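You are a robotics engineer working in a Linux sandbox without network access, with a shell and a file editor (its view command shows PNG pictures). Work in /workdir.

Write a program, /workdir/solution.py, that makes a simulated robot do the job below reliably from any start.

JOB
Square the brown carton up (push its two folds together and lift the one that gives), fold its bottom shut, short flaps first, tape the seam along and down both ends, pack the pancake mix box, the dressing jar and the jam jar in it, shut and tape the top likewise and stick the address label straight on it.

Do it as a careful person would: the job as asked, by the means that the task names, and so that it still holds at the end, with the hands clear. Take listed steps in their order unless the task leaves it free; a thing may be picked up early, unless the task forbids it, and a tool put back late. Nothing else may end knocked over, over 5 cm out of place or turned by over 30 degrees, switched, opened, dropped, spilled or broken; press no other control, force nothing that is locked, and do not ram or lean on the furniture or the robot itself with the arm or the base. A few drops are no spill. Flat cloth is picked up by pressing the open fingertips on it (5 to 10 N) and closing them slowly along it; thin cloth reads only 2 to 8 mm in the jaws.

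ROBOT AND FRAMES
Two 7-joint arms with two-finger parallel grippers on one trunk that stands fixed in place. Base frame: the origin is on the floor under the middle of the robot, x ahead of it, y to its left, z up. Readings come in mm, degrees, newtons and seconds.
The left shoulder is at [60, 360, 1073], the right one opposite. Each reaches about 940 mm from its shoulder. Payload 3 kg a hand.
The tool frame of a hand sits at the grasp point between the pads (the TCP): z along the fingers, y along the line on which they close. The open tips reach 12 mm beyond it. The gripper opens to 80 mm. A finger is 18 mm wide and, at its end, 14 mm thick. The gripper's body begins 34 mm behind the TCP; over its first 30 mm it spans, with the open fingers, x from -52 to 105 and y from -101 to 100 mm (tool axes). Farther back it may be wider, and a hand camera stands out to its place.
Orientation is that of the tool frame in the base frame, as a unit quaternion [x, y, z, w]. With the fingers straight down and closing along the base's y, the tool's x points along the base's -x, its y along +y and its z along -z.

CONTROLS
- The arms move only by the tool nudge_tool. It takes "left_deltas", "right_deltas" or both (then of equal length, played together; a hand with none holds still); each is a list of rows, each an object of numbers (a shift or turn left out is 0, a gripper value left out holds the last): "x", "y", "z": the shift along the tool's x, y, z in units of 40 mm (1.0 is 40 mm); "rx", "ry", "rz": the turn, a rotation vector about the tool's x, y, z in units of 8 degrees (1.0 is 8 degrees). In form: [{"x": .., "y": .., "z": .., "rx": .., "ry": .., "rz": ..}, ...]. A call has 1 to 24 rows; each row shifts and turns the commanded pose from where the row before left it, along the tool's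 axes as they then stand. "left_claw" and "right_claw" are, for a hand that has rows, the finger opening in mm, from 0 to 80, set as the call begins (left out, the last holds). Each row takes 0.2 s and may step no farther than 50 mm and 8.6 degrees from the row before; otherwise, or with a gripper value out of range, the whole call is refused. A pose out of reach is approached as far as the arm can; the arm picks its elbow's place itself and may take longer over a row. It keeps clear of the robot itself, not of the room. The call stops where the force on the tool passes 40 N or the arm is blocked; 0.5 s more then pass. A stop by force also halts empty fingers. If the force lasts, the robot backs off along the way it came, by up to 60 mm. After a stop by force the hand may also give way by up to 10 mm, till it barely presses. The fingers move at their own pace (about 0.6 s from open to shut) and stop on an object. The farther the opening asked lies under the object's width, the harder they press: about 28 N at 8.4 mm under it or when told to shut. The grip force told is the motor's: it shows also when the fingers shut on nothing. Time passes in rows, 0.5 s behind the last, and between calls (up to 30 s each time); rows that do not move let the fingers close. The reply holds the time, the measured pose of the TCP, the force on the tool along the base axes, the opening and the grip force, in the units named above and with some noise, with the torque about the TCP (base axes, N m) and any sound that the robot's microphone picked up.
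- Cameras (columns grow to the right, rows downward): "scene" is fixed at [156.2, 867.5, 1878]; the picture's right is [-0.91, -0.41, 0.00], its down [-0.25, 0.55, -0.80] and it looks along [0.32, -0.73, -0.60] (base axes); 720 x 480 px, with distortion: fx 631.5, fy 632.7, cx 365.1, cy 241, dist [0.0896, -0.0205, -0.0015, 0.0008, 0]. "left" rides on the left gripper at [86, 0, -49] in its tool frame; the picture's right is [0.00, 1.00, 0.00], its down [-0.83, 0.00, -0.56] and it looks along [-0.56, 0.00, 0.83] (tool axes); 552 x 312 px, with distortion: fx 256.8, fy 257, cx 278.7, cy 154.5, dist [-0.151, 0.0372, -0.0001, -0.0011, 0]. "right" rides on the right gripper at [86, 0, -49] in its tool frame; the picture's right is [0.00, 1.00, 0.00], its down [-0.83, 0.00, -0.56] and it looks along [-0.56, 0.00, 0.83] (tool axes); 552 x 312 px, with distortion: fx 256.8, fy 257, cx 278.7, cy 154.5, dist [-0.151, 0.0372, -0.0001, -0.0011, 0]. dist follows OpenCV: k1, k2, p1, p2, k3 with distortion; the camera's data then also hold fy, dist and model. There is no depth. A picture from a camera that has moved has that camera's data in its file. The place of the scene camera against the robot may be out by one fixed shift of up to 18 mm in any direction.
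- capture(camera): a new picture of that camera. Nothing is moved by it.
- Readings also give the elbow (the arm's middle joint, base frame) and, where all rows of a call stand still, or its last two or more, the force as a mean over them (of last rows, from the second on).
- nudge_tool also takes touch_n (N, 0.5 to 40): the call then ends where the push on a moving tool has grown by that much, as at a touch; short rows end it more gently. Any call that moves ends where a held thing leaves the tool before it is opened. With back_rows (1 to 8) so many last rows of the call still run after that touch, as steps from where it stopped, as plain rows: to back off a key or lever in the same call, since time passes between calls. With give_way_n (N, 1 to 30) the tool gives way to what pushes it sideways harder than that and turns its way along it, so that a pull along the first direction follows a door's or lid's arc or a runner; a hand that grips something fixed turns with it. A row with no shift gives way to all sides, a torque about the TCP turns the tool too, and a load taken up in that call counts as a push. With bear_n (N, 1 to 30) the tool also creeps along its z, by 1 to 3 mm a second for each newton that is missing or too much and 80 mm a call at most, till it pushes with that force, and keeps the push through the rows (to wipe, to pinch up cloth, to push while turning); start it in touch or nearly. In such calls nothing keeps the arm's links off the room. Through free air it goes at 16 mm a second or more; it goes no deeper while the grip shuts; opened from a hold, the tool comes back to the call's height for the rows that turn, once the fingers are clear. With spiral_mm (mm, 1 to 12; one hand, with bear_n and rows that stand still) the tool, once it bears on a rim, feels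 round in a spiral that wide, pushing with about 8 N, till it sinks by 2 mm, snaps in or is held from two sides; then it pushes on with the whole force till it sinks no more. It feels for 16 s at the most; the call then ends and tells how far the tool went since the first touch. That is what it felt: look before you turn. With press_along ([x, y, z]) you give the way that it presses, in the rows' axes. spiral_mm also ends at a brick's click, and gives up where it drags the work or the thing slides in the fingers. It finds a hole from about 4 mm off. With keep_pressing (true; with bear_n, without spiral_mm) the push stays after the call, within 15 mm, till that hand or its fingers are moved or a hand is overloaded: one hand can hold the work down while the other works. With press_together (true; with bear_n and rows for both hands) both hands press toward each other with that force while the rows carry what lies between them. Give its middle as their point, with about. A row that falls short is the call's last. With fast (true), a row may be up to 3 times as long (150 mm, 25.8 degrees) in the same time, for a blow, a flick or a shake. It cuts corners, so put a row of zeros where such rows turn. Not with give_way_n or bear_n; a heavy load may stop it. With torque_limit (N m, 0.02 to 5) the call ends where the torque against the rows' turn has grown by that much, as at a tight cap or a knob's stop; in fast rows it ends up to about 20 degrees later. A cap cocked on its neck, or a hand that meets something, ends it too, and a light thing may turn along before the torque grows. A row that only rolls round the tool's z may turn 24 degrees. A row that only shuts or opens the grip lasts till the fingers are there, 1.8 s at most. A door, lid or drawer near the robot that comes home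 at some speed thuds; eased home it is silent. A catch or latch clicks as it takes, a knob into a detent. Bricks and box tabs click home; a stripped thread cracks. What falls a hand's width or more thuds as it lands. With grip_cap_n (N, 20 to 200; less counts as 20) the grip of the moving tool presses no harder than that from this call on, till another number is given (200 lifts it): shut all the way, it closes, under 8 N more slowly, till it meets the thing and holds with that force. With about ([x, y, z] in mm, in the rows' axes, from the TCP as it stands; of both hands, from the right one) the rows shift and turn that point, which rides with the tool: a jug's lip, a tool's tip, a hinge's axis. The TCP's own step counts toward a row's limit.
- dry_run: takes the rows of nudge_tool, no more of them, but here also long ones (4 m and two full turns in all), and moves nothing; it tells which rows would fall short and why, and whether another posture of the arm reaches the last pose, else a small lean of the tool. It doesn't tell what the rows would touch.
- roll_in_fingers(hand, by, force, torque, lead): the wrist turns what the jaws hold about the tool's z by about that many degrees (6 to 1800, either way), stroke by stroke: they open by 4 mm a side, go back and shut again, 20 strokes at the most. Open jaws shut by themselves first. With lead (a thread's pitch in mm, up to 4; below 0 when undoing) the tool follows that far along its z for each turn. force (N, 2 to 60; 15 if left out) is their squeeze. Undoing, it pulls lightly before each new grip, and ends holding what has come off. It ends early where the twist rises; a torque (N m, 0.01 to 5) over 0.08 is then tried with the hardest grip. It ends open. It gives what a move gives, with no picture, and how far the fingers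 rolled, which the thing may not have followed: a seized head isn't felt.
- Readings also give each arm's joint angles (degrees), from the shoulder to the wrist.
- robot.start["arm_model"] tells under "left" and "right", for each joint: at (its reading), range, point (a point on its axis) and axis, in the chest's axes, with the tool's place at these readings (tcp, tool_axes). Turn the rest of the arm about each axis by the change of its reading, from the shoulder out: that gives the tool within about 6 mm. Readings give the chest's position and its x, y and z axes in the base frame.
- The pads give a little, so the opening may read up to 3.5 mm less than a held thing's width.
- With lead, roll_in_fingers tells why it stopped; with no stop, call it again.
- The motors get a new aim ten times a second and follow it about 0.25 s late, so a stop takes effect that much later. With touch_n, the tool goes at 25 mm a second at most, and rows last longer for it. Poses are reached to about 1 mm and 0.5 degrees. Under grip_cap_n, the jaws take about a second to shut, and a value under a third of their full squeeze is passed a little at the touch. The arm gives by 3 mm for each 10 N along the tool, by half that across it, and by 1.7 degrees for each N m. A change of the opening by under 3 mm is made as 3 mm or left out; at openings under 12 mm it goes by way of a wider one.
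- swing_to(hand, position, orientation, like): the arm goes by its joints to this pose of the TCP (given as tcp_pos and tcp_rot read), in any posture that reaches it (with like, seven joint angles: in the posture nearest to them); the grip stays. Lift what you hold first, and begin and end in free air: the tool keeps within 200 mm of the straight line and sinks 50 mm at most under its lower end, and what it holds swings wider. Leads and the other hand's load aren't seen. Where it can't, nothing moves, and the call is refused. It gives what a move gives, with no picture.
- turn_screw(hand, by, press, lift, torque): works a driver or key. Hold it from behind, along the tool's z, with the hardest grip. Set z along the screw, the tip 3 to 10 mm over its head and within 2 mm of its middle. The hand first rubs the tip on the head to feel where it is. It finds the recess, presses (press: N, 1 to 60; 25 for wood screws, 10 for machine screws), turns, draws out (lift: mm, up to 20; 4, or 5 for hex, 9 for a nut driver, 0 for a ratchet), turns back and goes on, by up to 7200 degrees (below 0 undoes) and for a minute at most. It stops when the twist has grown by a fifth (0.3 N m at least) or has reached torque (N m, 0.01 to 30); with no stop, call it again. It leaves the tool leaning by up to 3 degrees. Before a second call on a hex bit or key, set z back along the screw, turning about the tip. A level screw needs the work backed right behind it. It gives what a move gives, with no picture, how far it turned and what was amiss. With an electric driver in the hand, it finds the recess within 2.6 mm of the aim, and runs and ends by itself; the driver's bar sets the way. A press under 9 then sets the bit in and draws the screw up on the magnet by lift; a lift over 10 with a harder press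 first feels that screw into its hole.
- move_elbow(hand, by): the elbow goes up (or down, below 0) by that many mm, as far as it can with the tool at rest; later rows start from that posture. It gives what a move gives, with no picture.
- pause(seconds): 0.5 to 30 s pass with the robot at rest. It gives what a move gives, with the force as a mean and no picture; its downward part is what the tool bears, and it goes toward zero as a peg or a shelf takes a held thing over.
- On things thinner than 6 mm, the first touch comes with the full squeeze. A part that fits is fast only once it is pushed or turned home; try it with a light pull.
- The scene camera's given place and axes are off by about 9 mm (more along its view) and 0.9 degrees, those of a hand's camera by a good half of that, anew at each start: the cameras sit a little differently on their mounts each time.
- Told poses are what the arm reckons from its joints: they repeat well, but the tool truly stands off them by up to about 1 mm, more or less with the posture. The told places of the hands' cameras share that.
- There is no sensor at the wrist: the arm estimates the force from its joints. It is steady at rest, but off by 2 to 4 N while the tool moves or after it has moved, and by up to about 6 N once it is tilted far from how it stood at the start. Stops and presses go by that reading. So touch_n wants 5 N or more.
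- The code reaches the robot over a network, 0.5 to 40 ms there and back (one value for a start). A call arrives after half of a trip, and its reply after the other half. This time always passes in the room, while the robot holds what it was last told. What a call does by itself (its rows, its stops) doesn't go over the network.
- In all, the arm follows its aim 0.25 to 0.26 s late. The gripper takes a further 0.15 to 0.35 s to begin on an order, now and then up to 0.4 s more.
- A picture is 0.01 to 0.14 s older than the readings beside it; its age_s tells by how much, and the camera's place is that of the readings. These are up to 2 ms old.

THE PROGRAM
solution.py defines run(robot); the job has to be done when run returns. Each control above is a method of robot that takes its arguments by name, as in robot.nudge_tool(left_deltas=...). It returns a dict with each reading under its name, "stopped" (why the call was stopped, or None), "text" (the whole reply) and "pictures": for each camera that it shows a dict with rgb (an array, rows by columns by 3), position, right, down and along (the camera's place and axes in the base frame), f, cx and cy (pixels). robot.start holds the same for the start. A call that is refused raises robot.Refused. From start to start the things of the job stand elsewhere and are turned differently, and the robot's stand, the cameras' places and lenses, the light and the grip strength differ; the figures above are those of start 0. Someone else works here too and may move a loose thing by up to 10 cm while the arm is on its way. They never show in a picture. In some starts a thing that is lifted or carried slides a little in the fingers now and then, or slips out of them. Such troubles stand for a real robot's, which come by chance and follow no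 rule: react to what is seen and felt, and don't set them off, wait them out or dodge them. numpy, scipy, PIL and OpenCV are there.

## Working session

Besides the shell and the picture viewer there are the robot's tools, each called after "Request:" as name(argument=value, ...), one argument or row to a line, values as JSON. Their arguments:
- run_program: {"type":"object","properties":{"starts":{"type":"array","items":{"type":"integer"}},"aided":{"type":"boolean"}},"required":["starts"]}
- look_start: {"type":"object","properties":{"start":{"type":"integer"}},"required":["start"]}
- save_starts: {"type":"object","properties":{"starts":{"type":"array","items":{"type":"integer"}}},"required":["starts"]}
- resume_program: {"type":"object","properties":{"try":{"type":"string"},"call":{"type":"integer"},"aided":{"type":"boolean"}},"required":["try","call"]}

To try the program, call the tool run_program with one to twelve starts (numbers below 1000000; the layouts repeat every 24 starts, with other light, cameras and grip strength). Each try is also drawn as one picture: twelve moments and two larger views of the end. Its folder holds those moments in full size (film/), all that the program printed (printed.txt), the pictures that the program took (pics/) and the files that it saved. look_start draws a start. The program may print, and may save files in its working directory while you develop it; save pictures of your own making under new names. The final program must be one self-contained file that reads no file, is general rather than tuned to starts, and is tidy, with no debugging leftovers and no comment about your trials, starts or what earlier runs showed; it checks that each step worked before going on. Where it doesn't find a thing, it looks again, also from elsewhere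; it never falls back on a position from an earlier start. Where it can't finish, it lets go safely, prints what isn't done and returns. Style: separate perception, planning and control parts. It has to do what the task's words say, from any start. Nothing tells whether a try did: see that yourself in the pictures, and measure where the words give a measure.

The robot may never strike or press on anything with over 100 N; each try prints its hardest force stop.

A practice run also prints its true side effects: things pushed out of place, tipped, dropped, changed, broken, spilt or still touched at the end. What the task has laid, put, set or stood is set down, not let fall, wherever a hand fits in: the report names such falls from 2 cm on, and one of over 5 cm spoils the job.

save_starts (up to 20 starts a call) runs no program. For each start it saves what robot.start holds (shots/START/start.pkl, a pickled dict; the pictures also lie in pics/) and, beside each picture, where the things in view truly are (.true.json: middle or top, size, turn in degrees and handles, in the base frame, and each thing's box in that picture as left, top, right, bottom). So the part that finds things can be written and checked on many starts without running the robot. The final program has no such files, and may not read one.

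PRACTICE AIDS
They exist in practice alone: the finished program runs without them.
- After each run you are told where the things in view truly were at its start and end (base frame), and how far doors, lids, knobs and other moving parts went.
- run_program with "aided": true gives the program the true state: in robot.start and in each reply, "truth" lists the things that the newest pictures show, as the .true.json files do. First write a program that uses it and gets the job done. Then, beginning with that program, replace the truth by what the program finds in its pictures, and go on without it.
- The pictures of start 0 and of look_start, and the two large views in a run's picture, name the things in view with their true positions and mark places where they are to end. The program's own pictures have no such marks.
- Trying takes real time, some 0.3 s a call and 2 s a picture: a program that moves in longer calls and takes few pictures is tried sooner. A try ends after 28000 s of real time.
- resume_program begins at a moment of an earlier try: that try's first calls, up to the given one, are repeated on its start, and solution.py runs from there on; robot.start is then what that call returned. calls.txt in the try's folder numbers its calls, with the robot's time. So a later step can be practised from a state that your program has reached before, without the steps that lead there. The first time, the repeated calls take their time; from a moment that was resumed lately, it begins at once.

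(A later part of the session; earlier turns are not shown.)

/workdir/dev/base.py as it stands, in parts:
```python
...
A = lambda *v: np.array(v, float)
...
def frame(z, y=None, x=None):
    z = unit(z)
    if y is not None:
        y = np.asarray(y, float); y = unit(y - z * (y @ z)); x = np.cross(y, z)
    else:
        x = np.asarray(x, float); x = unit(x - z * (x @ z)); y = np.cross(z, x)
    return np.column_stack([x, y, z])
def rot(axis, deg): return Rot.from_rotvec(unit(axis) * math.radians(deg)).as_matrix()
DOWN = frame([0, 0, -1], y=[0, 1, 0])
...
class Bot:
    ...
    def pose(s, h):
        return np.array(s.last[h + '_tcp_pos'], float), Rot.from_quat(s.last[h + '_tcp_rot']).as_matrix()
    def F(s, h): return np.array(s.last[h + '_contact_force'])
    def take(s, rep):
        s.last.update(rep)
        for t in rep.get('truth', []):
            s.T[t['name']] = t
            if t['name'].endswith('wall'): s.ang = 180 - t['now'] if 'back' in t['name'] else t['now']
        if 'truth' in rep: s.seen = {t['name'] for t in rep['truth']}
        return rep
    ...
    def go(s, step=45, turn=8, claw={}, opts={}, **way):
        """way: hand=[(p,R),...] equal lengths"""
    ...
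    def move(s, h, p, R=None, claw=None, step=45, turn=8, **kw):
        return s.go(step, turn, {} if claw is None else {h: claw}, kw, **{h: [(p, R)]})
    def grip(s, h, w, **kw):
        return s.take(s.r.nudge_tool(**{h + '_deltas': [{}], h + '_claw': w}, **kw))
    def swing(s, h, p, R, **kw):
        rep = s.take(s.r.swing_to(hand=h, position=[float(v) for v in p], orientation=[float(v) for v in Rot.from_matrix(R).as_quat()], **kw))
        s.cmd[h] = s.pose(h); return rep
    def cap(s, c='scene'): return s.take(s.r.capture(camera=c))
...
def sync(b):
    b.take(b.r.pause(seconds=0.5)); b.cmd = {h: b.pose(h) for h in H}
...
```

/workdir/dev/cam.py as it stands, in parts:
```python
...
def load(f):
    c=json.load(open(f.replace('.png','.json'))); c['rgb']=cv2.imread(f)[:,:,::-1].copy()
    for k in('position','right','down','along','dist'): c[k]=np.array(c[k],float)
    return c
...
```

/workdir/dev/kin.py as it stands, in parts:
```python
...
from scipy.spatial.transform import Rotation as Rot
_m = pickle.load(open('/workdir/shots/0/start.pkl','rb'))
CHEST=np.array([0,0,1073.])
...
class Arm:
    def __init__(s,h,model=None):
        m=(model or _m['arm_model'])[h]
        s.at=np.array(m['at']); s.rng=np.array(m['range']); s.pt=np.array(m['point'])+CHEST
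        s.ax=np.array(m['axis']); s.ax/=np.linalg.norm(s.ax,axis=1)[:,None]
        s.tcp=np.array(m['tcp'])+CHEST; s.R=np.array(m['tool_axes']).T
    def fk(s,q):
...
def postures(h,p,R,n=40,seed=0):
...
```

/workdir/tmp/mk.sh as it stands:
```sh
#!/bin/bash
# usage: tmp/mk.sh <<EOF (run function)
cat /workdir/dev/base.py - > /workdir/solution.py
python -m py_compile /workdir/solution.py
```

Request:
resume_program(
  try="019_start11",
  call=29,
  aided=true,
)

```text
start 11: the program ran to its end; ended at 82 s after 41 calls; force stops 6, the hardest at 44 N; side effects: none; picture: runs/022_start11/film.png
truly, at the start (base frame, mm): brown carton middle [707.0, -255.0, 742.0], turned -90.0 degrees; pancake mix box middle [578.0, 11.0, 761.0], turned 94.0 degrees; brown carton inside top [662.0, -255.0, 818.0], turned -90.0 degrees; dressing jar middle [779.0, -50.0, 772.0], turned 37.0 degrees; jam jar middle [723.0, 80.0, 772.0], turned -146.0 degrees; address label middle [687.0, -615.0, 815.0], turned -90.0 degrees; brown carton back bottom flap middle [618.0, -405.0, 751.0], turned to 0.0 degrees (shut 90.0, open 0.0); brown carton right bottom flap middle [622.0, -435.0, 744.0], turned to -0.0 degrees (shut 90.0, open 0.0); brown carton front bottom flap middle [618.0, -255.0, 742.0], turned to 0.0 degrees (shut 90.0, open 0.0); brown carton left bottom flap middle [622.0, -225.0, 748.0], turned to 0.0 degrees (shut 90.0, open 0.0); brown carton back wall middle [707.0, -405.0, 751.0], turned to 178.0 degrees (shut 90.0, open 0.0); brown carton right wall middle [707.0, -435.0, 744.0], turned to 2.0 degrees (shut 90.0, open 0.0); brown carton left wall middle [707.0, -225.0, 748.0], turned to 2.0 degrees (shut 90.0, open 0.0)
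truly, at the end (base frame, mm): brown carton middle [634.0, -368.0, 742.0], turned -90.0 degrees; pancake mix box middle [578.0, 11.0, 761.0], turned 94.0 degrees; dressing jar middle [779.0, -50.0, 772.0], turned 37.0 degrees; jam jar middle [723.0, 80.0, 772.0], turned -146.0 degrees; address label middle [687.0, -615.0, 815.0], turned -90.0 degrees; brown carton right wall middle [633.0, -472.0, 819.0], turned to 92.6 degrees (shut 90.0, open 0.0); brown carton right top flap middle [718.0, -472.0, 818.0], turned to -0.0 degrees (shut 90.0, open 0.0); brown carton right bottom flap middle [548.0, -471.0, 818.0], turned to -0.0 degrees (shut 90.0, open 0.0); brown carton back wall middle [634.0, -362.0, 895.0], turned to 87.4 degrees (shut 90.0, open 0.0); brown carton back top flap middle [723.0, -362.0, 895.0], turned to 0.0 degrees (shut 90.0, open 0.0); brown carton back bottom flap middle [545.0, -361.0, 895.0], turned to 0.0 degrees (shut 90.0, open 0.0); label feeder middle [713.0, -615.0, 777.0], turned -90.0 degrees; brown carton left wall middle [634.0, -258.0, 819.0], turned to 92.6 degrees (shut 90.0, open 0.0); brown carton left bottom flap middle [549.0, -258.0, 819.0], turned to 0.0 degrees (shut 90.0, open 0.0); brown carton left top flap middle [719.0, -259.0, 819.0], turned to 0.0 degrees (shut 90.0, open 0.0); brown carton front bottom flap middle [545.0, -368.0, 742.0], turned to 0.2 degrees (shut 90.0, open 0.0)
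truly, parts that move: brown carton back bottom flap turns from 90 (shut) to 0 (open) degrees: 0 at the start, 0 to 0 on the way, 0 at the end; brown carton right bottom flap turns from 90 (shut) to 0 (open) degrees: -0 at the start, -0 to -0 on the way, -0 at the end; brown carton front bottom flap turns from 90 (shut) to 0 (open) degrees: 0 at the start, 0 to 0.2 on the way, 0.2 at the end; brown carton left bottom flap turns from 90 (shut) to 0 (open) degrees: 0 at the start, 0 to 0 on the way, 0 at the end; brown carton back wall turns from 90 (shut) to 0 (open) degrees: 178 at the start, 45 to 178 on the way, 87.4 at the end; brown carton right wall turns from 90 (shut) to 0 (open) degrees: 2 at the start, 2 to 135 on the way, 92.6 at the end; brown carton left wall turns from 90 (shut) to 0 (open) degrees: 2 at the start, 2 to 135 on the way, 92.6 at the end; brown carton left top flap turns from 90 (shut) to 0 (open) degrees: 0 at the start, 0 to 0 on the way, 0 at the end
ts limit at 43 N (the readings are from after the stop); the commanded pose is now the measured one
arc 160 t64 L [ 634.6 -130.2 1017.8] F[ 0.4  1.1 -3.4] w30.6 R [ 642.4 -372.   862.8] F[-1.3 -0.5  7. ] w29.4
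      [641.0, -361.0, 742.0] -90.0 0  ang135.0 
stopped stopped in row 6 (right hand): the force on the tool passed its limit at 42 N (the readings are from after the stop); the commanded pose is now the measured one
arc 170 t65 L [ 634.4 -130.  1017.6] F[ 1.2  0.2 -2.4] w30.6 R [ 643.7 -371.7  862.9] F[-1.  -1.6  6.6] w29.6
      [642.0, -361.0, 742.0] -89.0 0  ang135.0 
stopped stopped in row 6 (right hand): the force on the tool passed its limit at 43 N (the readings are from after the stop); the commanded pose is now the measured one
arc 175 t67 L [ 634.4 -129.5 1017.8] F[ 0.6 -0.1 -3.5] w30.6 R [ 645.1 -371.9  862.9] F[-2.4 -0.1  9.2] w29.6
      [643.0, -361.0, 742.0] -89.0 0  ang135.0 
stopped stopped in row 6 (right hand): the force on the tool passed its limit at 40 N (the readings are from after the stop); the commanded pose is now the measured one
arc 160 t69 L [ 634.7 -129.2 1017.7] F[-0.5  0.  -2.9] w30.6 R [ 646.2 -371.7  863. ] F[-0.8 -1.1  8.6] w29.6
      [644.0, -360.0, 742.0] -89.0 0  ang135.0 
stopped stopped in row 8 (right hand): the force on the tool passed its limit at 42 N (the readings are from after the stop); the commanded pose is now the measured one
arc 145 t71 L [ 634.6 -129.2 1017.7] F[ 0.1  0.1 -3.4] w30.6 R [ 644.9 -369.5  863.1] F[-1.9  0.4  8.3] w29.6
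      [642.0, -358.0, 742.0] -89.0 0  ang135.0 
arc 130 t72 L [ 634.5 -129.7 1017.7] F[-0.1  0.4 -3.3] w30.6 R [ 635.5 -386.2  868.1] F[1.  0.6 2.9] w29.4
      [634.0, -369.0, 742.0] -90.0 0  ang132.1 
arc 115 t75 L [ 634.5 -129.7 1017.7] F[-0.1  0.4 -3.4] w30.6 R [ 634.9 -419.6  888.3] F[-1.  -0.5  0.7] w29.6
      [634.0, -369.0, 742.0] -90.0 0  ang117.4 
arc 100 t78 L [ 634.4 -129.6 1017.7] F[-0.5  0.4 -3.3] w30.6 R [ 634.4 -456.8  900.3] F[ 0.2 -0.6 -0.3] w29.6
      [634.0, -368.0, 742.0] -90.0 0  ang102.2 
arc 90 t80 L [ 634.5 -129.6 1017.7] F[-0.2  0.5 -3.2] w30.6 R [ 634.5 -482.8  902.9] F[-0.1 -0.6  0.4] w29.6
      [634.0, -368.0, 742.0] -90.0 0  ang92.7 
arc 80 t82 L [ 634.5 -129.6 1017.7] F[-0.1  0.1 -3.3] w30.6 R [ 635.  -509.   899.7] F[1.5 0.7 0.4] w29.6
      [634.0, -368.0, 742.0] -90.0 0  ang92.6 
free t82 L [ 634.8 -129.5 1017.6] F[ 0.4  0.5 -3.1] w30.6 R [ 634.5 -528.7  930.4] F[-0.1 -0.1  1.1] w29.6
      [634.0, -368.0, 742.0] -90.0 0  ang92.6
```

```bash
cd /workdir; head -14 runs/022_start11/printed.txt | cut -c1-220
```

```text
(78, 6, 54, 110, 1, 1) t44 L [ 634.5 -219.4  765.3] F[ 0.9  5.  -5.1] w30.6 R [ 636.4 -484.8  901.1] F[ 0.3 -1.2  4.9] w29.4
      [635.0, -339.0, 753.0] -90.0 6  ang84.3 
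(88, 7, 63, 140, 1, 1) t46 L [ 635.  -249.5  766.7] F[ 1.1  5.2 -3.8] w30.6 R [ 636.5 -489.   904.6] F[ 0.2 -1.   5.8] w29.6
      [635.0, -368.0, 755.0] -90.0 7  ang95.1 
(90, 7, 63, 140, 1, 4) t47 L [ 634.9 -249.8  766.8] F[ 1.  5. -4.] w30.6 R [ 636.9 -484.8  904.6] F[-1.5 -0.6 10.7] w29.6
      [635.0, -369.0, 755.0] -90.0 7  ang96.9 
left out t48 L [ 634.6 -244.   765.9] F[-0.4 -2.9  2.9] w30.6 R [ 636.9 -484.6  904.6] F[-0.8  0.  10.7] w29.6
      [635.0, -367.0, 742.0] -90.0 0  ang89.6 
left out t50 L [ 634.4 -231.9  765.9] F[ 0.6 -4.2  3.9] w30.6 R [ 636.9 -484.7  904.6] F[-0.9 -0.2 10.8] w29.6
      [635.0, -367.0, 742.0] -90.0 0  ang89.6 
arc 100 t54 L [ 634.3 -130.4 1018.3] F[ 0.6  0.7 -3.8] w30.6 R [ 637.  -457.9  903. ] F[-3.2  0.9 10.5] w29.6
      [635.0, -367.0, 742.0] -90.0 0  ang99.9 
arc 115 t56 L [ 634.4 -130.3 1018.3] F[ 0.7  0.9 -4. ] w30.6 R [ 636.7 -419.4  891.4] F[-0.1  2.6  8.3] w29.6
      [635.0, -367.0, 742.0] -90.0 0  ang115.4 
```

```bash
cd /workdir
python - <<'EOF'
import sys; sys.path.insert(0,'dev')
exec(open('dev/base.py').read()); import kin
for h,sg in(('left',-1),('right',1)):
  for c in ([519,-362,895],[565,-330,895]):
    for yaw in (0,22):
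      for cs in (1,-1):
        a=math.radians(yaw*sg); z=A(math.cos(a),math.sin(a),0); R=frame(z,y=[0,0,cs])
        P=kin.postures(h,c,R,n=14)
        print(h,c,yaw,'cam',R[:,0].round(1),[(q.round().astype(int).tolist(),int(m)) for q,m,e in P[:1]])
EOF
```

```text
left [519, -362, 895] 0 cam [0. 1. 0.] [([72, 75, -7, 47, -95, 70, 34], 24)]
left [519, -362, 895] 0 cam [ 0. -1.  0.] [([75, 75, -14, 47, -89, 67, -146], 23)]
left [519, -362, 895] 22 cam [ 0.4  0.9 -0. ] [([71, 62, -11, 69, -119, 52, 55], 37)]
left [519, -362, 895] 22 cam [-0.4 -0.9 -0. ] [([72, 62, -12, 69, -118, 51, -125], 37)]
left [565, -330, 895] 0 cam [0. 1. 0.] [([69, 71, -9, 54, -98, 66, 38], 27)]
left [565, -330, 895] 0 cam [ 0. -1.  0.] [([71, 71, -14, 54, -94, 64, -142], 27)]
left [565, -330, 895] 22 cam [ 0.4  0.9 -0. ] [([68, 61, -13, 71, -123, 49, 59], 38)]
left [565, -330, 895] 22 cam [-0.4 -0.9 -0. ] [([75, 63, -24, 70, -117, 44, -118], 36)]
right [519, -362, 895] 0 cam [0. 1. 0.] [([90, 52, -63, 162, -152, 74, -46], 11)]
right [519, -362, 895] 0 cam [ 0. -1.  0.] [([86, -58, -117, 161, 149, 70, 41], 13)]
right [519, -362, 895] 22 cam [-0.4  0.9  0. ] [([79, -61, -112, 154, 125, 43, -122], 20)]
right [519, -362, 895] 22 cam [ 0.4 -0.9  0. ] [([-138, -23, 130, 162, 153, 96, 107], 10)]
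right [565, -330, 895] 0 cam [0. 1. 0.] [([85, 47, -62, 154, -154, 70, -54], 9)]
right [565, -330, 895] 0 cam [ 0. -1.  0.] [([94, -67, -116, 154, 154, 70, 35], 9)]
right [565, -330, 895] 22 cam [-0.4  0.9  0. ] [([93, -57, -114, 148, 134, 49, -122], 26)]
right [565, -330, 895] 22 cam [ 0.4 -0.9  0. ] [([-137, -25, 136, 155, 160, 90, 108], 3)]
```

```bash
cd /workdir; cat >> dev/base.py <<'EOF'
def show(b, tag, cam='scene'):
    b.cap(cam); t = b.T['brown carton']
    print(tag, 't%.0f' % b.last['clock'], *[f"{h[0].upper()} {b.pose(h)[0]} F{b.F(h)} w{b.last[h+'_width']}" for h in H])
    print('     ', t['centre'], t['yaw'], t['tilt'], '' if 'brown carton' in b.seen else 'OLD', ' '.join(''.join(w[0] for w in n.split()[2:]) + '=%.0f' % t['now'] for n, t in sorted(b.T.items()) if 'now' in t and n in b.seen and abs(t['now']) > 0.5))
EOF
tmp/mk.sh <<'EOF'
def run(robot):
    b = Bot(robot); sync(b)
    b.move('right', [650, -600, 1100], DOWN)
    a = math.radians(-22); R = frame([math.cos(a), math.sin(a), 0], y=[0, 0, -1])
    p = A(519, -362, 895)
    b.move('left', [520, -250, 1020], frame([0.5, -0.5, -0.7], x=[-0.7, -0.7, 0]), claw=30)
    b.move('left', p + [-45, 0, 20], R); show(b, 'pre')
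    b.move('left', p + [-45, 0, 0], R)
    b.move('left', p, R, step=8); b.grip('left', 0); show(b, 'grip')
    for a, yaw, pos in [(5, 0, [519, -362, 940]), (30, 0, [530, -350, 1020]), (60, 0, [560, -330, 1060]), (90, 0, [690, -300, 1050]), (90, 45, [690, -260, 1040]), (90, 90, [660, -220, 1030]), (90, 90, [660, -220, 1000]), (90, 90, [660, -220, 990]), (90, 90, [660, -220, 983])]:
        b.move('left', pos, rot(Z, yaw) @ rot([0, 1, 0], a) @ R, step=15, turn=4); show(b, str((a, yaw)))
    print(b.last['left_joint angles'])
EOF
```

```text
(no output)
```

Request:
resume_program(
  try="022_start11",
  call=70,
  aided=true,
)

```text
start 11: the program ran to its end; ended at 104 s after 27 calls; force stops 6, the hardest at 44 N; side effects: none; picture: runs/023_start11/film.png
truly, at the start (base frame, mm): brown carton middle [707.0, -255.0, 742.0], turned -90.0 degrees; pancake mix box middle [578.0, 11.0, 761.0], turned 94.0 degrees; brown carton inside top [662.0, -255.0, 818.0], turned -90.0 degrees; dressing jar middle [779.0, -50.0, 772.0], turned 37.0 degrees; jam jar middle [723.0, 80.0, 772.0], turned -146.0 degrees; address label middle [687.0, -615.0, 815.0], turned -90.0 degrees; brown carton back bottom flap middle [618.0, -405.0, 751.0], turned to 0.0 degrees (shut 90.0, open 0.0); brown carton right bottom flap middle [622.0, -435.0, 744.0], turned to -0.0 degrees (shut 90.0, open 0.0); brown carton front bottom flap middle [618.0, -255.0, 742.0], turned to 0.0 degrees (shut 90.0, open 0.0); brown carton left bottom flap middle [622.0, -225.0, 748.0], turned to 0.0 degrees (shut 90.0, open 0.0); brown carton back wall middle [707.0, -405.0, 751.0], turned to 178.0 degrees (shut 90.0, open 0.0); brown carton right wall middle [707.0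, -435.0, 744.0], turned to 2.0 degrees (shut 90.0, open 0.0); brown carton left wall middle [707.0, -225.0, 748.0], turned to 2.0 degrees (shut 90.0, open 0.0)
truly, at the end (base frame, mm): brown carton middle [634.0, -368.0, 742.0], turned -90.0 degrees; pancake mix box middle [578.0, 11.0, 761.0], turned 94.0 degrees; dressing jar middle [779.0, -50.0, 772.0], turned 37.0 degrees; jam jar middle [723.0, 80.0, 772.0], turned -146.0 degrees; address label middle [687.0, -615.0, 815.0], turned -90.0 degrees; brown carton back wall middle [634.0, -362.0, 895.0], turned to 87.4 degrees (shut 90.0, open 0.0); brown carton back bottom flap middle [545.0, -361.0, 895.0], turned to 0.0 degrees (shut 90.0, open 0.0); brown carton back top flap middle [723.0, -362.0, 895.0], turned to 0.0 degrees (shut 90.0, open 0.0); brown carton left wall middle [634.0, -258.0, 819.0], turned to 92.6 degrees (shut 90.0, open 0.0); brown carton left bottom flap middle [549.0, -258.0, 819.0], turned to 0.0 degrees (shut 90.0, open 0.0); brown carton left top flap middle [719.0, -259.0, 819.0], turned to 0.0 degrees (shut 90.0, open 0.0); brown carton right wall middle [633.0, -472.0, 819.0], turned to 92.6 degrees (shut 90.0, open 0.0); brown carton right bottom flap middle [548.0, -471.0, 818.0], turned to -0.0 degrees (shut 90.0, open 0.0); brown carton right top flap middle [718.0, -472.0, 818.0], turned to -0.0 degrees (shut 90.0, open 0.0); brown carton front bottom flap middle [545.0, -368.0, 742.0], turned to 0.2 degrees (shut 90.0, open 0.0); label feeder middle [713.0, -615.0, 777.0], turned -90.0 degrees
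truly, parts that move: brown carton back bottom flap turns from 90 (shut) to 0 (open) degrees: 0 at the start, 0 to 0 on the way, 0 at the end; brown carton right bottom flap turns from 90 (shut) to 0 (open) degrees: -0 at the start, -0 to -0 on the way, -0 at the end; brown carton front bottom flap turns from 90 (shut) to 0 (open) degrees: 0 at the start, 0 to 0.2 on the way, 0.2 at the end; brown carton left bottom flap turns from 90 (shut) to 0 (open) degrees: 0 at the start, 0 to 0 on the way, 0 at the end; brown carton back wall turns from 90 (shut) to 0 (open) degrees: 178 at the start, 45 to 178 on the way, 87.4 at the end; brown carton right wall turns from 90 (shut) to 0 (open) degrees: 2 at the start, 2 to 135 on the way, 92.6 at the end; brown carton left wall turns from 90 (shut) to 0 (open) degrees: 2 at the start, 2 to 135 on the way, 92.6 at the end; brown carton left top flap turns from 90 (shut) to 0 (open) degrees: 0 at the start, 0 to 0 on the way, 0 at the end
R [ 651.  -600.2 1099.4] F[ 0.6 -0.6  0.6] w29.6
      [634.0, -368.0, 742.0] -90.0 0  bw=87 lw=93 rw=93
  miss left [11.  28.1 45.7] [112.7, 99.4, -77.8, 84.6, 66.6, -2.2, 119.9]
  miss left [-32.5  28.7  44.8] [112.1, 98.3, -76.5, 84.3, 66.8, -3.6, 118.3]
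grip t93 L [ 486.5 -333.3  939.8] F[-2.8 -5.4 -3. ] w0.0 R [ 651.2 -600.1 1099.4] F[ 0.5 -0.7  0.4] w29.6
      [634.0, -368.0, 742.0] -90.0 0  bw=87 lw=93 rw=93
  miss left [-31.7  28.   -0.2] [111.9, 98.5, -76.7, 84.0, 66.7, -3.4, 118.5]
(5, 0) t94 L [ 487.3 -334.   939.8] F[-3.5 -5.4 -3.1] w0.0 R [ 651.2 -600.1 1099.4] F[ 0.7 -0.7  0.3] w29.6
      [634.0, -368.0, 742.0] -90.0 0  bw=87 lw=93 rw=93
(30, 0) t96 L [ 531.  -348.9 1019.9] F[-2.1 -3.1 -3.6] w0.0 R [ 651.2 -600.1 1099.5] F[ 0.6 -0.8  0.2] w29.6
      [634.0, -368.0, 742.0] -90.0 0  bw=87 lw=93 rw=93
(60, 0) t98 L [ 560.2 -328.8 1060.5] F[-1.6 -2.  -2.4] w0.0 R [ 651.2 -600.  1099.5] F[ 0.6 -0.2  0.6] w29.6
      [634.0, -368.0, 742.0] -90.0 0  bw=87 lw=93 rw=93
  miss left [-78.3 -16.    5.5] [76.5, 77.4, -86.5, 42.9, 88.8, 70.2, 118.6]
(90, 0) t100 L [ 611.7 -316.  1055.5] F[-0.5 -0.5 -2.1] w0.0 R [ 650.9 -600.2 1099.6] F[ 1.  -0.5  0.6] w29.6
      [634.0, -368.0, 742.0] -90.0 0  bw=87 lw=93 rw=93
  miss left [-77.5 -55.4  15.8] [76.6, 77.4, -86.5, 43.1, 88.8, 70.1, 118.5]
(90, 45) t101 L [ 612.5 -315.4 1055.8] F[-0.4 -0.7 -2.5] w0.0 R [ 651.  -600.  1099.6] F[ 1.  -0.3  0.5] w29.6
      [634.0, -368.0, 742.0] -90.0 0  bw=87 lw=93 rw=93
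  miss left [-47.6 -94.2  25.9] [77.2, 77.3, -86.6, 44.1, 88.6, 70.0, 118.6]
(90, 90) t102 L [ 612.4 -314.2 1055.9] F[-0.9 -1.3 -1.5] w0.0 R [ 651.  -600.  1099.6] F[ 1.  -0.4  0.7] w29.6
      [634.0, -368.0, 742.0] -90.0 0  bw=87 lw=93 rw=93
  miss left [-47.9 -92.7  54.9] [77.9, 77.2, -86.4, 45.4, 88.8, 69.8, 118.5]
(90, 90) t102 L [ 612.1 -312.7 1054.9] F[-0.8 -0.6 -1.5] w0.0 R [ 651.1 -600.  1099.5] F[ 1.1 -0.3  0.7] w29.6
      [634.0, -368.0, 742.0] -90.0 0  bw=87 lw=93 rw=93
  miss left [-47.1 -91.9  64.6] [78.0, 77.2, -86.5, 45.5, 88.6, 69.7, 118.9]
(90, 90) t103 L [ 612.9 -311.9 1054.6] F[-1.1 -0.7 -1.6] w0.0 R [ 651.  -600.  1099.6] F[ 1.  -0.3  0.7] w29.6
      [634.0, -368.0, 742.0] -90.0 0  bw=87 lw=93 rw=93
  miss left [-47.4 -90.5  70.7] [78.6, 77.2, -86.5, 46.5, 88.5, 69.5, 119.1]
(90, 90) t104 L [ 612.6 -310.5 1053.7] F[-0.3 -0.6 -2.6] w0.0 R [ 651.  -600.  1099.6] F[ 1.  -0.3  0.7] w29.6
      [634.0, -368.0, 742.0] -90.0 0  bw=87 lw=93 rw=93
[78.6, 77.2, -86.5, 46.5, 88.5, 69.5, 119.1]
```

```bash
cd /workdir; head -8 runs/023_start11/printed.txt | cut -c1-220
```

```text
  miss left [11.  28.4 26.4] [112.6, 98.7, -77.3, 84.7, 66.0, -2.5, 119.9]
pre t91 L [ 485.  -333.6  941.4] F[-2.2 -5.3 -3.9] w30.6 R [ 651.  -600.2 1099.4] F[ 0.6 -0.6  0.6] w29.6
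      [634.0, -368.0, 742.0] -90.0 0  bw=87 lw=93 rw=93
  miss left [11.  28.1 45.7] [112.7, 99.4, -77.8, 84.6, 66.6, -2.2, 119.9]
  miss left [-32.5  28.7  44.8] [112.1, 98.3, -76.5, 84.3, 66.8, -3.6, 118.3]
grip t93 L [ 486.5 -333.3  939.8] F[-2.8 -5.4 -3. ] w0.0 R [ 651.2 -600.1 1099.4] F[ 0.5 -0.7  0.4] w29.6
      [634.0, -368.0, 742.0] -90.0 0  bw=87 lw=93 rw=93
  miss left [-31.7  28.   -0.2] [111.9, 98.5, -76.7, 84.0, 66.7, -3.4, 118.5]
```

```bash
cd /workdir; cat >> dev/base.py <<'EOF'

def rodr(a, t):
    K = np.array([[0, -a[2], a[1]], [a[2], 0, -a[0]], [-a[1], a[0], 0]])
    return np.eye(3) + math.sin(t) * K + (1 - math.cos(t)) * K @ K
def rotvec(R): return cv2.Rodrigues(R)[0].ravel()
def between(a, b, step=40, turn=10):
    w = rotvec(a[1].T @ b[1]); n = max(1, math.ceil(np.linalg.norm(b[0] - a[0]) / step), math.ceil(math.degrees(np.linalg.norm(w)) / turn))
    return [(a[0] + (b[0] - a[0]) * i / n, a[1] @ cv2.Rodrigues(w * i / n)[0]) for i in range(1, n + 1)]
class Arm:
    def __init__(s, m, side):
        ch = A(0, 0, 1073); s.side = side
        s.at = np.array(m['at']); s.rng = np.array(m['range']); s.pt = np.array(m['point']) + ch
        s.ax = np.array(m['axis']); s.ax /= np.linalg.norm(s.ax, axis=1)[:, None]
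        s.tcp = np.array(m['tcp']) + ch; s.R = np.array(m['tool_axes']).T
        s.mid = s.rng.mean(1); s.half = (s.rng[:, 1] - s.rng[:, 0]) / 2
    def fk(s, q):
        R = np.eye(3); t = np.zeros(3); P = []; X = []
        for i in range(7):
            a = R @ s.ax[i]; p = R @ s.pt[i] + t; P.append(p); X.append(a)
            Q = cv2.Rodrigues(a * math.radians(q[i] - s.at[i]))[0]; R = Q @ R; t = Q @ (t - p) + p
        return R @ s.tcp + t, R @ s.R, np.array(P), np.array(X)
    def ik(s, p, R, q, it=40):
        q = np.array(q, float)
        for k in range(it):
            x, Q, P, X = s.fk(q); e = np.r_[(p - x) / 300, rotvec(R @ Q.T)]
            if np.linalg.norm(e) < 2e-3 and k > 1: return q, True
            J = np.vstack([np.cross(X, x - P).T / 300, X.T]); Ji = J.T @ np.linalg.inv(J @ J.T + 1e-3 * np.eye(6))
            dq = np.degrees(Ji @ e) - (np.eye(7) - Ji @ J) @ (0.1 * s.half * ((q - s.mid) / s.half) ** 7)
            q = np.clip(q + dq * min(1, 15 / max(1e-9, np.abs(dq).max())), s.rng[:, 0] + 1, s.rng[:, 1] - 1)
        return q, False
    def margin(s, q): return min((q - s.rng[:, 0]).min(), (s.rng[:, 1] - q).min())
    def track(s, q, poses):
        cur = s.fk(q)[:2]; m = s.margin(q); out = [q]
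        for nxt in poses:
            for p, R in between(cur, nxt):
                q2, ok = s.ik(p, R, q, 15)
                if not ok or np.abs(q2 - q).max() > 45: return None, -1
                q = q2; m = min(m, s.margin(q))
            cur = nxt; out.append(q)
        return out, m
    def plan(s, poses, q0=None, n=14):
        rs = np.random.RandomState(0); found = []; best = None; p, R = poses[0]
        az = math.degrees(math.atan2(p[1] - 360 * s.side, p[0] - 60))
        for k in range(n):
            seed = q0 if k == 0 and q0 is not None else A(-az + rs.uniform(-30, 30), 40, rs.uniform(-50, 50), 100, rs.uniform(-130, 130), 50, rs.uniform(-190, 100))
            q, ok = s.ik(p, R, seed, 60)
            if not ok or any(np.abs(q - f).max() < 25 for f in found): continue
            found.append(q); qs, m = s.track(q, poses[1:])
            if qs is None: continue
            low = min(s.fk(x)[2][3][2] for x in qs)
            score = min(m, 25) + min(0, low - 1100) / 10 - (0 if q0 is None else np.abs(q - q0).max() / 30)
            if best is None or score > best[0]: best = score, q, m
        return best
def arms(b):
    if not hasattr(b, 'arm'):
        b.arm = {h: Arm(MODEL[h], 1 if h == 'left' else -1) for h in H}
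    return b.arm
def enter(b, h, poses, safe=1080, claw=None):
    """bring hand h to poses[0] in a posture from which all poses can be followed"""
    arm = arms(b)[h]; q = np.array(b.last[h + '_joint angles']); p, R = poses[0]; p0, R0 = b.cmd[h]
    poses = [(np.asarray(p, float), R) for p, R in poses]; p, R = poses[0]
    qs, m = arm.track(q, poses)
    if m > 10:
        b.move(h, p, R, claw=claw); return
    hi = (A(p[0], p[1], max(p[2], safe)), R)
    best = arm.plan([hi] + poses, q)
    print('  plan', h, best and (best[1].round(), round(best[2])))
    b.move(h, A(p0[0], p0[1], max(p0[2], safe)), claw=claw)
    b.swing(h, *hi, like=[float(v) for v in best[1]])
    print('  swung', b.last[h + '_joint angles'])
    b.move(h, p, R)
EOF
python - <<'EOF'
import pickle
m=pickle.load(open('/workdir/shots/0/start.pkl','rb'))['arm_model']
open('/workdir/dev/base.py','a').write('MODEL = '+repr({h:{k:m[h][k] for k in('at','range','point','axis','tcp','tool_axes')} for h in('left','right')})+'\n')
EOF
tmp/mk.sh <<'EOF'
def run(robot):
    b = Bot(robot); sync(b)
    b.move('right', [650, -600, 1100], DOWN)
    a = math.radians(-22); R = frame([math.cos(a), math.sin(a), 0], y=[0, 0, -1])
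    p = A(519, -362, 895)
    flip = [(A(*pos), rot(Z, yaw) @ rot([0, 1, 0], a) @ R) for a, yaw, pos in [(5, 0, [519, -362, 940]), (30, 0, [530, -350, 1020]), (60, 0, [560, -330, 1060]), (90, 0, [600, -280, 1050]), (90, 45, [640, -240, 1040]), (90, 90, [660, -220, 1030]), (90, 90, [660, -220, 1000]), (90, 90, [660, -220, 990]), (90, 90, [660, -220, 983])]]
    enter(b, 'left', [(p + [-45, 0, 0], R), (p, R)] + flip, claw=30)
    b.move('left', p, R, step=8); b.grip('left', 0); show(b, 'grip')
    for f in flip:
        b.move('left', *f, step=15, turn=4); show(b, '')
    print(b.last['left_joint angles'])
EOF
python - <<'EOF'
exec(open('/workdir/dev/base.py').read())
import time
arm=Arm(MODEL['left'],1)
a = math.radians(-22); R = frame([math.cos(a), math.sin(a), 0], y=[0, 0, -1])
p = A(519, -362, 895)
flip = [(A(*pos), rot(Z, yaw) @ rot([0, 1, 0], a) @ R) for a, yaw, pos in [(5, 0, [519, -362, 940]), (30, 0, [530, -350, 1020]), (60, 0, [560, -330, 1060]), (90, 0, [600, -280, 1050]), (90, 45, [640, -240, 1040]), (90, 90, [660, -220, 1030]), (90, 90, [660, -220, 983])]]
t=time.time(); b=arm.plan([(p+[-45,0,185],R),(p+[-45,0,0],R),(p,R)]+flip); print(b,time.time()-t)
print(np.array(arm.track(b[1],[(p,R)]+flip)[0]))
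EOF
```

```text
None 0.16666507720947266Traceback (most recent call last):
  File "<stdin>", line 8, in <module>
TypeError: 'NoneType' object is not subscriptable
```

```bash
cd /workdir; python - <<'EOF'
exec(open('/workdir/dev/base.py').read())
import sys; sys.path.insert(0,'dev'); import kin
arm=Arm(MODEL['left'],1)
a = math.radians(-22); R = frame([math.cos(a), math.sin(a), 0], y=[0, 0, -1])
p = A(519, -362, 895)
flip = [(A(*pos), rot(Z, yaw) @ rot([0, 1, 0], a) @ R) for a, yaw, pos in [(5, 0, [519, -362, 940]), (30, 0, [530, -350, 1020]), (60, 0, [560, -330, 1060]), (90, 0, [600, -280, 1050]), (90, 45, [640, -240, 1040]), (90, 90, [660, -220, 1030]), (90, 90, [660, -220, 983])]]
q=A(72, 62, -12, 69, -118, 51, -125)
for f in [(p,R)]+flip:
    qs,m=arm.track(q,[f]); print(f[0], qs and qs[-1], m)
    if qs: q=qs[-1]
    else: print([x[0] for x in kin.postures('left',*f,n=10)])
print(arm.plan([(p+[-45,0,185],R)]))
EOF
```

```text
[ 519. -362.  895.] [  72.6   62.   -13.1   69.1 -117.6   50.6 -124.6] 36.956410999075494
[ 519. -362.  940.] [  72.1   55.6  -13.3   72.  -113.2   44.5 -128.5] 36.956410999075494
[ 530. -350. 1020.] [  60.    44.3   -2.9   74.5  -82.2   27.9 -157.9] 43.37644467907111
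[ 560. -330. 1060.] [  38.3   45.9   25.5   67.6  -42.4   38.7 -198.5] 10.479741790597103
[ 600. -280. 1050.] None -1
[array([  21.1,   81.9,   99.6,   42.3,  -82.1,   82.5, -205.6])]
[ 640. -240. 1040.] [  26.8   50.5   33.4   60.1  -31.1   54.5 -166.6] 10.479741790597103
[ 660. -220. 1030.] [  38.1   55.    19.6   46.6  -34.9   67.6 -122.3] 40.64103471998816
[ 660. -220.  983.] [  37.3   55.9   19.1   51.8  -36.    62.1 -119.8] 40.64103471998816
(25.0, array([  49.1,   41. ,   24.7,   84. , -127.7,   61.4, -144.1]), np.float64(36.25023110872192))
```

```bash
cd /workdir; sed -i 's/(30, 0, \[530, -350, 1020\]), (60, 0, \[560, -330, 1060\]), (90, 0, \[600, -280, 1050\]), (90, 45, \[640, -240, 1040\])/(30, 10, [530, -350, 1020]), (60, 35, [570, -320, 1060]), (90, 65, [640, -250, 1050])/' solution.py; grep -c "(60, 35" solution.py
```

```text
1
```

Request:
resume_program(
  try="022_start11",
  call=70,
  aided=true,
)

```text
start 11: the program ran to its end; ended at 113 s after 24 calls; force stops 0; side effects: food carton back bottom is still touched; picture: runs/024_start11/film.png
truly, at the start (base frame, mm): brown carton middle [707.0, -255.0, 742.0], turned -90.0 degrees; pancake mix box middle [578.0, 11.0, 761.0], turned 94.0 degrees; brown carton inside top [662.0, -255.0, 818.0], turned -90.0 degrees; dressing jar middle [779.0, -50.0, 772.0], turned 37.0 degrees; jam jar middle [723.0, 80.0, 772.0], turned -146.0 degrees; address label middle [687.0, -615.0, 815.0], turned -90.0 degrees; brown carton back bottom flap middle [618.0, -405.0, 751.0], turned to 0.0 degrees (shut 90.0, open 0.0); brown carton right bottom flap middle [622.0, -435.0, 744.0], turned to -0.0 degrees (shut 90.0, open 0.0); brown carton front bottom flap middle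 [618.0, -255.0, 742.0], turned to 0.0 degrees (shut 90.0, open 0.0); brown carton left bottom flap middle [622.0, -225.0, 748.0], turned to 0.0 degrees (shut 90.0, open 0.0); brown carton back wall middle [707.0, -405.0, 751.0], turned to 178.0 degrees (shut 90.0, open 0.0); brown carton right wall middle [707.0, -435.0, 744.0], turned to 2.0 degrees (shut 90.0, open 0.0); brown carton left wall middle [707.0, -225.0, 748.0], turned to 2.0 degrees (shut 90.0, open 0.0)
truly, at the end (base frame, mm): brown carton middle [653.0, -373.0, 867.0], turned 0.0 degrees; pancake mix box middle [578.0, 11.0, 761.0], turned 94.0 degrees; brown carton inside top [653.0, -297.0, 912.0], turned 0.0 degrees; jam jar middle [723.0, 80.0, 772.0], turned -146.0 degrees; address label middle [687.0, -615.0, 815.0], turned -90.0 degrees; brown carton back bottom flap middle [659.0, -220.0, 957.0], turned to -0.1 degrees (shut 90.0, open 0.0); brown carton back wall middle [660.0, -220.0, 868.0], turned to 92.4 degrees (shut 90.0, open 0.0); brown carton right bottom flap middle [763.0, -298.0, 953.0], turned to -0.0 degrees (shut 90.0, open 0.0); brown carton left bottom flap middle [549.0, -296.0, 952.0], turned to 0.0 degrees (shut 90.0, open 0.0); brown carton front bottom flap middle [652.0, -374.0, 956.0], turned to 0.3 degrees (shut 90.0, open 0.0); brown carton right wall middle [763.0, -297.0, 868.0], turned to 87.6 degrees (shut 90.0, open 0.0); brown carton left wall middle [549.0, -296.0, 867.0], turned to 87.6 degrees (shut 90.0, open 0.0); brown carton back top flap middle [660.0, -219.0, 780.0], turned to 0.0 degrees (shut 90.0, open 0.0); brown carton left top flap middle [550.0, -295.0, 782.0], turned to 0.0 degrees (shut 90.0, open 0.0); brown carton front top flap middle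 [653.0, -372.0, 778.0], turned to 0.2 degrees (shut 90.0, open 0.0); label feeder middle [713.0, -615.0, 777.0], turned -90.0 degrees
truly, parts that move: brown carton back bottom flap turns from 90 (shut) to 0 (open) degrees: 0 at the start, -2.1 to 1.1 on the way, -0.1 at the end; brown carton right bottom flap turns from 90 (shut) to 0 (open) degrees: -0 at the start, -0 to -0 on the way, -0 at the end; brown carton front bottom flap turns from 90 (shut) to 0 (open) degrees: 0 at the start, 0 to 0.3 on the way, 0.3 at the end; brown carton left bottom flap turns from 90 (shut) to 0 (open) degrees: 0 at the start, 0 to 0 on the way, 0 at the end; brown carton back wall turns from 90 (shut) to 0 (open) degrees: 178 at the start, 87.4 to 178 on the way, 92.4 at the end; brown carton right wall turns from 90 (shut) to 0 (open) degrees: 2 at the start, 2 to 92.6 on the way, 87.6 at the end; brown carton left wall turns from 90 (shut) to 0 (open) degrees: 2 at the start, 2 to 92.6 on the way, 87.6 at the end; brown carton right top flap turns from 90 (shut) to 0 (open) degrees: -0 at the start, -0 to -0 on the way, -0 at the end
  plan left (array([  71.,   39.,   -5.,   82., -116.,   51., -138.]), 37)
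  swung [69.9, 38.9, -4.0, 82.6, -116.1, 51.6, -138.1]
grip t99 L [ 519.  -362.8  895.2] F[-3.5 -5.1 -0.6] w3.0 R [ 651.4 -600.1 1099.7] F[-0.2 -0.5  0.6] w29.6
      [634.0, -368.0, 742.0] -90.0 0  bw=88 lw=92 rw=92
 t100 L [ 518.3 -362.3  939.4] F[-3.8 -5.5 -5.3] w3.0 R [ 651.5 -600.2 1099.6] F[-0.1 -0.6  0.5] w29.6
      [614.0, -364.0, 774.0] -90.0 7  bbf=1 bw=89 lw=91 rw=91
 t102 L [ 528.8 -351.8 1019.1] F[-3.8 -4.4 -3.8] w3.0 R [ 651.5 -600.2 1099.6] F[ 0.2 -0.6  1.1] w29.6
      [547.0, -347.0, 829.0] -81.0 31  bbf=1 bw=91 lw=89 rw=89
 t105 L [ 569.9 -320.7 1059.4] F[-4.1 -3.3 -3.6] w3.0 R [ 651.3 -600.  1099.8] F[-0.4 -0.3  0.7] w29.6
      [507.0, -362.0, 883.0] -55.0 60  bw=91 lw=89 rw=89
 t108 L [ 639.8 -251.2 1049.4] F[-2.1 -2.5 -3.4] w3.0 R [ 651.5 -600.3 1099.5] F[-0.3 -0.3  0.2] w29.6
      [571.0, -386.0, 928.0] -25.0 88  bbf=-2 bw=92 lw=88 rw=88
 t110 L [ 659.2 -220.5 1029.6] F[-2.1 -2.1 -2.9] w3.0 R [ 651.4 -600.1 1099.8] F[-1.  -0.1  0.3] w29.6
      [653.0, -371.0, 908.0] 0.0 87  bbf=-2 bw=92 lw=88 rw=88
 t111 L [ 660.  -220.4  999.8] F[-1.3 -1.7 -2. ] w3.0 R [ 651.4 -600.1 1099.7] F[-1.1 -0.2  0.5] w29.6
      [654.0, -371.0, 879.0] 0.0 87  bbf=-2 bw=92 lw=88 rw=88
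 t112 L [ 659.9 -220.5  989.5] F[-1.2 -2.1 -1. ] w3.0 R [ 651.4 -600.1 1099.7] F[-1.  -0.3  0.4] w29.6
      [654.0, -371.0, 868.0] 0.0 87  bbf=-2 bw=92 lw=88 rw=88
 t112 L [ 659.7 -220.6  982.9] F[-1.3 -0.5 -0.4] w3.0 R [ 651.4 -600.1 1099.7] F[-1.1 -0.3  0.4] w29.6
      [653.0, -373.0, 867.0] 0.0 90  bw=92 lw=88 rw=88
[38.0, 55.8, 17.8, 51.7, -34.8, 62.0, -120.7]
```

```bash
cd /workdir
tail -1 runs/024_start11/calls.txt
tmp/mk.sh <<'EOF'
def run(robot):
    b = Bot(robot); sync(b)
    p0, R0 = b.cmd['left']; hinge = A(660, -222, 918)
    def pose(a, r=0, dz=-2.5):
        Q = rot([1, 0, 0], -a)
        return hinge + Q @ (p0 - hinge + Z * r) + Z * dz, Q @ R0
    cur = 0
    for a in [10, 20, 40, 60, 90]:
        b.go(step=8, turn=4, left=[pose(x) for x in np.linspace(cur, a, 6)[1:]]); b.take(robot.pause(seconds=0.6)); show(b, 'bend %d' % a); print(b.last['left_wrist_torque']); cur = a
    b.grip('left', 40)
    for a in [80, 65, 50, 35]:
        b.go(step=8, turn=4, left=[pose(x, 0, 0) for x in np.linspace(cur, a, 3)[1:]]); show(b, 'back %d' % a); cur = a
    b.move('left', *pose(cur, 50)); show(b, 'free')
EOF
```

```text
94 112.5 s capture
```

Request:
resume_program(
  try="024_start11",
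  call=94,
  aided=true,
)

```text
start 11: the program ran to its end; ended at 138 s after 27 calls; force stops 0; side effects: none; picture: runs/025_start11/film.png
truly, at the start (base frame, mm): brown carton middle [707.0, -255.0, 742.0], turned -90.0 degrees; pancake mix box middle [578.0, 11.0, 761.0], turned 94.0 degrees; brown carton inside top [662.0, -255.0, 818.0], turned -90.0 degrees; dressing jar middle [779.0, -50.0, 772.0], turned 37.0 degrees; jam jar middle [723.0, 80.0, 772.0], turned -146.0 degrees; address label middle [687.0, -615.0, 815.0], turned -90.0 degrees; brown carton back bottom flap middle [618.0, -405.0, 751.0], turned to 0.0 degrees (shut 90.0, open 0.0); brown carton right bottom flap middle [622.0, -435.0, 744.0], turned to -0.0 degrees (shut 90.0, open 0.0); brown carton front bottom flap middle [618.0, -255.0, 742.0], turned to 0.0 degrees (shut 90.0, open 0.0); brown carton left bottom flap middle [622.0, -225.0, 748.0], turned to 0.0 degrees (shut 90.0, open 0.0); brown carton back wall middle [707.0, -405.0, 751.0], turned to 178.0 degrees (shut 90.0, open 0.0); brown carton right wall middle [707.0, -435.0, 744.0], turned to 2.0 degrees (shut 90.0, open 0.0); brown carton left wall middle [707.0, -225.0, 748.0], turned to 2.0 degrees (shut 90.0, open 0.0)
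truly, at the end (base frame, mm): brown carton middle [629.0, -189.0, 895.0], turned -5.0 degrees; pancake mix box middle [581.0, 10.0, 761.0], turned 94.0 degrees; brown carton inside top [633.0, -144.0, 818.0], turned -5.0 degrees; jam jar middle [723.0, 80.0, 772.0], turned -146.0 degrees; address label middle [687.0, -615.0, 815.0], turned -90.0 degrees; brown carton front bottom flap middle [637.0, -100.0, 895.0], turned to -0.5 degrees (shut 90.0, open 0.0); brown carton front top flap middle [620.0, -277.0, 895.0], turned to 0.4 degrees (shut 90.0, open 0.0); brown carton right wall middle [742.0, -200.0, 818.0], turned to 84.6 degrees (shut 90.0, open 0.0); brown carton left wall middle [529.0, -179.0, 818.0], turned to 84.6 degrees (shut 90.0, open 0.0); brown carton left bottom flap middle [537.0, -95.0, 818.0], turned to 0.0 degrees (shut 90.0, open 0.0); brown carton right top flap middle [734.0, -284.0, 819.0], turned to -0.0 degrees (shut 90.0, open 0.0); brown carton left top flap middle [521.0, -264.0, 818.0], turned to 0.0 degrees (shut 90.0, open 0.0); brown carton back wall middle [643.0, -190.0, 742.0], turned to 95.4 degrees (shut 90.0, open 0.0); brown carton back bottom flap middle [651.0, -102.0, 742.0], turned to 0.8 degrees (shut 90.0, open 0.0); brown carton back top flap middle [634.0, -278.0, 742.0], turned to 1.1 degrees (shut 90.0, open 0.0); label feeder middle [713.0, -615.0, 777.0], turned -90.0 degrees
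truly, parts that move: brown carton back bottom flap turns from 90 (shut) to 0 (open) degrees: 0 at the start, -7.4 to 1.1 on the way, 0.8 at the end; brown carton right bottom flap turns from 90 (shut) to 0 (open) degrees: -0 at the start, -0 to 0.3 on the way, 0.3 at the end; brown carton front bottom flap turns from 90 (shut) to 0 (open) degrees: 0 at the start, -1.1 to 0.3 on the way, -0.5 at the end; brown carton left bottom flap turns from 90 (shut) to 0 (open) degrees: 0 at the start, 0 to 0 on the way, 0 at the end; brown carton back wall turns from 90 (shut) to 0 (open) degrees: 178 at the start, 87.4 to 178 on the way, 95.4 at the end; brown carton right wall turns from 90 (shut) to 0 (open) degrees: 2 at the start, 2 to 92.6 on the way, 84.6 at the end; brown carton left wall turns from 90 (shut) to 0 (open) degrees: 2 at the start, 2 to 92.6 on the way, 84.6 at the end; brown carton right top flap turns from 90 (shut) to 0 (open) degrees: -0 at the start, -0 to -0 on the way, -0 at the end
bend 10 t116 L [ 659.6 -208.8  980.4] F[-0.9 -1.8  1.3] w3.0 R [ 651.4 -599.9 1099.9] F[-0.7 -0.7  0. ] w29.6
      [653.0, -374.0, 871.0] 0.0 92  bbf=-7 btf=-1 bw=93 lw=87 rw=87
[0.52, -0.27, 0.1]
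bend 20 t119 L [ 659.8 -198.2  976. ] F[-1.2 -1.  -2.7] w3.0 R [ 651.3 -600.  1099.9] F[ 0.  -0.4  0.2] w29.6
      [653.0, -381.0, 910.0] 0.0 106  bbf=-3 btf=-1 bw=93 lw=87 rw=87
[0.28, -0.41, 0.14]
bend 40 t123 L [ 660.4 -178.4  963.7] F[-0.5 -0.2 -2.8] w3.0 R [ 651.3 -600.  1099.9] F[-0.4 -0.1  0.1] w29.6
      [653.0, -373.0, 963.0] 0.0 126  bbf=-4 btf=-1 bw=93 lw=87 rw=87
[0.27, -0.22, 0.07]
bend 60 t126 L [ 660.2 -164.8  946.1] F[ 0.  -0.5 -4.7] w3.0 R [ 651.4 -600.  1099.9] F[-0.4 -0.8  0.3] w29.6
      [653.0, -348.0, 1012.0] 0.0 146  bbf=-4 btf=-1 bw=93 lw=87 rw=87
[0.0, -0.33, 0.04]
stopped stopped in row 10 (left hand): the arm was blocked (forearm on something outside); the commanded pose is now the measured one
  TEXT ['the left forearm leant on something, up to 14 N']
bend 90 t130 L [ 662.2 -157.4  917.5] F[-0.9 -1.1 -4.8] w3.0 R [ 651.1 -600.1 1100. ] F[-0.1 -1.2  0.1] w29.6
      [654.0, -282.0, 1066.0] 0.0 176  bbf=-2 btf=-1 bw=93 lw=87 rw=87
[-0.14, -0.44, 0.13]
  TEXT ['the left forearm leant on something, up to 7 N']
back 80 t133 L [ 659.3 -157.4  927.1] F[-0.6 -1.9 -3.6] w40.2 R [ 651.2 -600.  1099.9] F[ 0.  -0.8  0.1] w29.6
      [652.0, -356.0, 938.0] 1.0 136  bbf=1 btf=2 bw=94 lw=86 rw=86
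back 65 t134 L [ 659.3 -162.4  942.9] F[-1.6 -1.  -4.5] w40.2 R [ 651.1 -600.1 1099.9] F[-0.9 -0.6 -0.3] w29.6
      [652.0, -362.0, 937.0] 1.0 134  bbf=1 btf=2 bw=94 lw=86 rw=86
back 50 t136 L [ 659.2 -170.4  957.2] F[ 0.4 -0.9 -4.6] w40.2 R [ 651.4 -599.9 1099.9] F[-1.1 -0.4  0.4] w29.6
      [651.0, -300.0, 933.0] 1.0 151  bbf=1 btf=3 bw=94 fbf=-1 lw=86 rw=86
back 35 t137 L [ 658.8 -183.1  969.5] F[ 0.3  0.1 -2.8] w40.2 R [ 651.3 -600.  1099.9] F[-1.2 -0.5  0.5] w29.6
      [651.0, -317.0, 936.0] 1.0 146  bbf=1 btf=3 bw=94 lw=86 rw=86
free t138 L [ 659.  -154.1 1007.5] F[-0.5 -0.1 -3.6] w40.2 R [ 651.4 -599.7 1100. ] F[-0.5  0.   0.6] w29.6
      [629.0, -189.0, 895.0] -5.0 180  bbf=1 btf=1 bw=95 lw=85 rw=85
```

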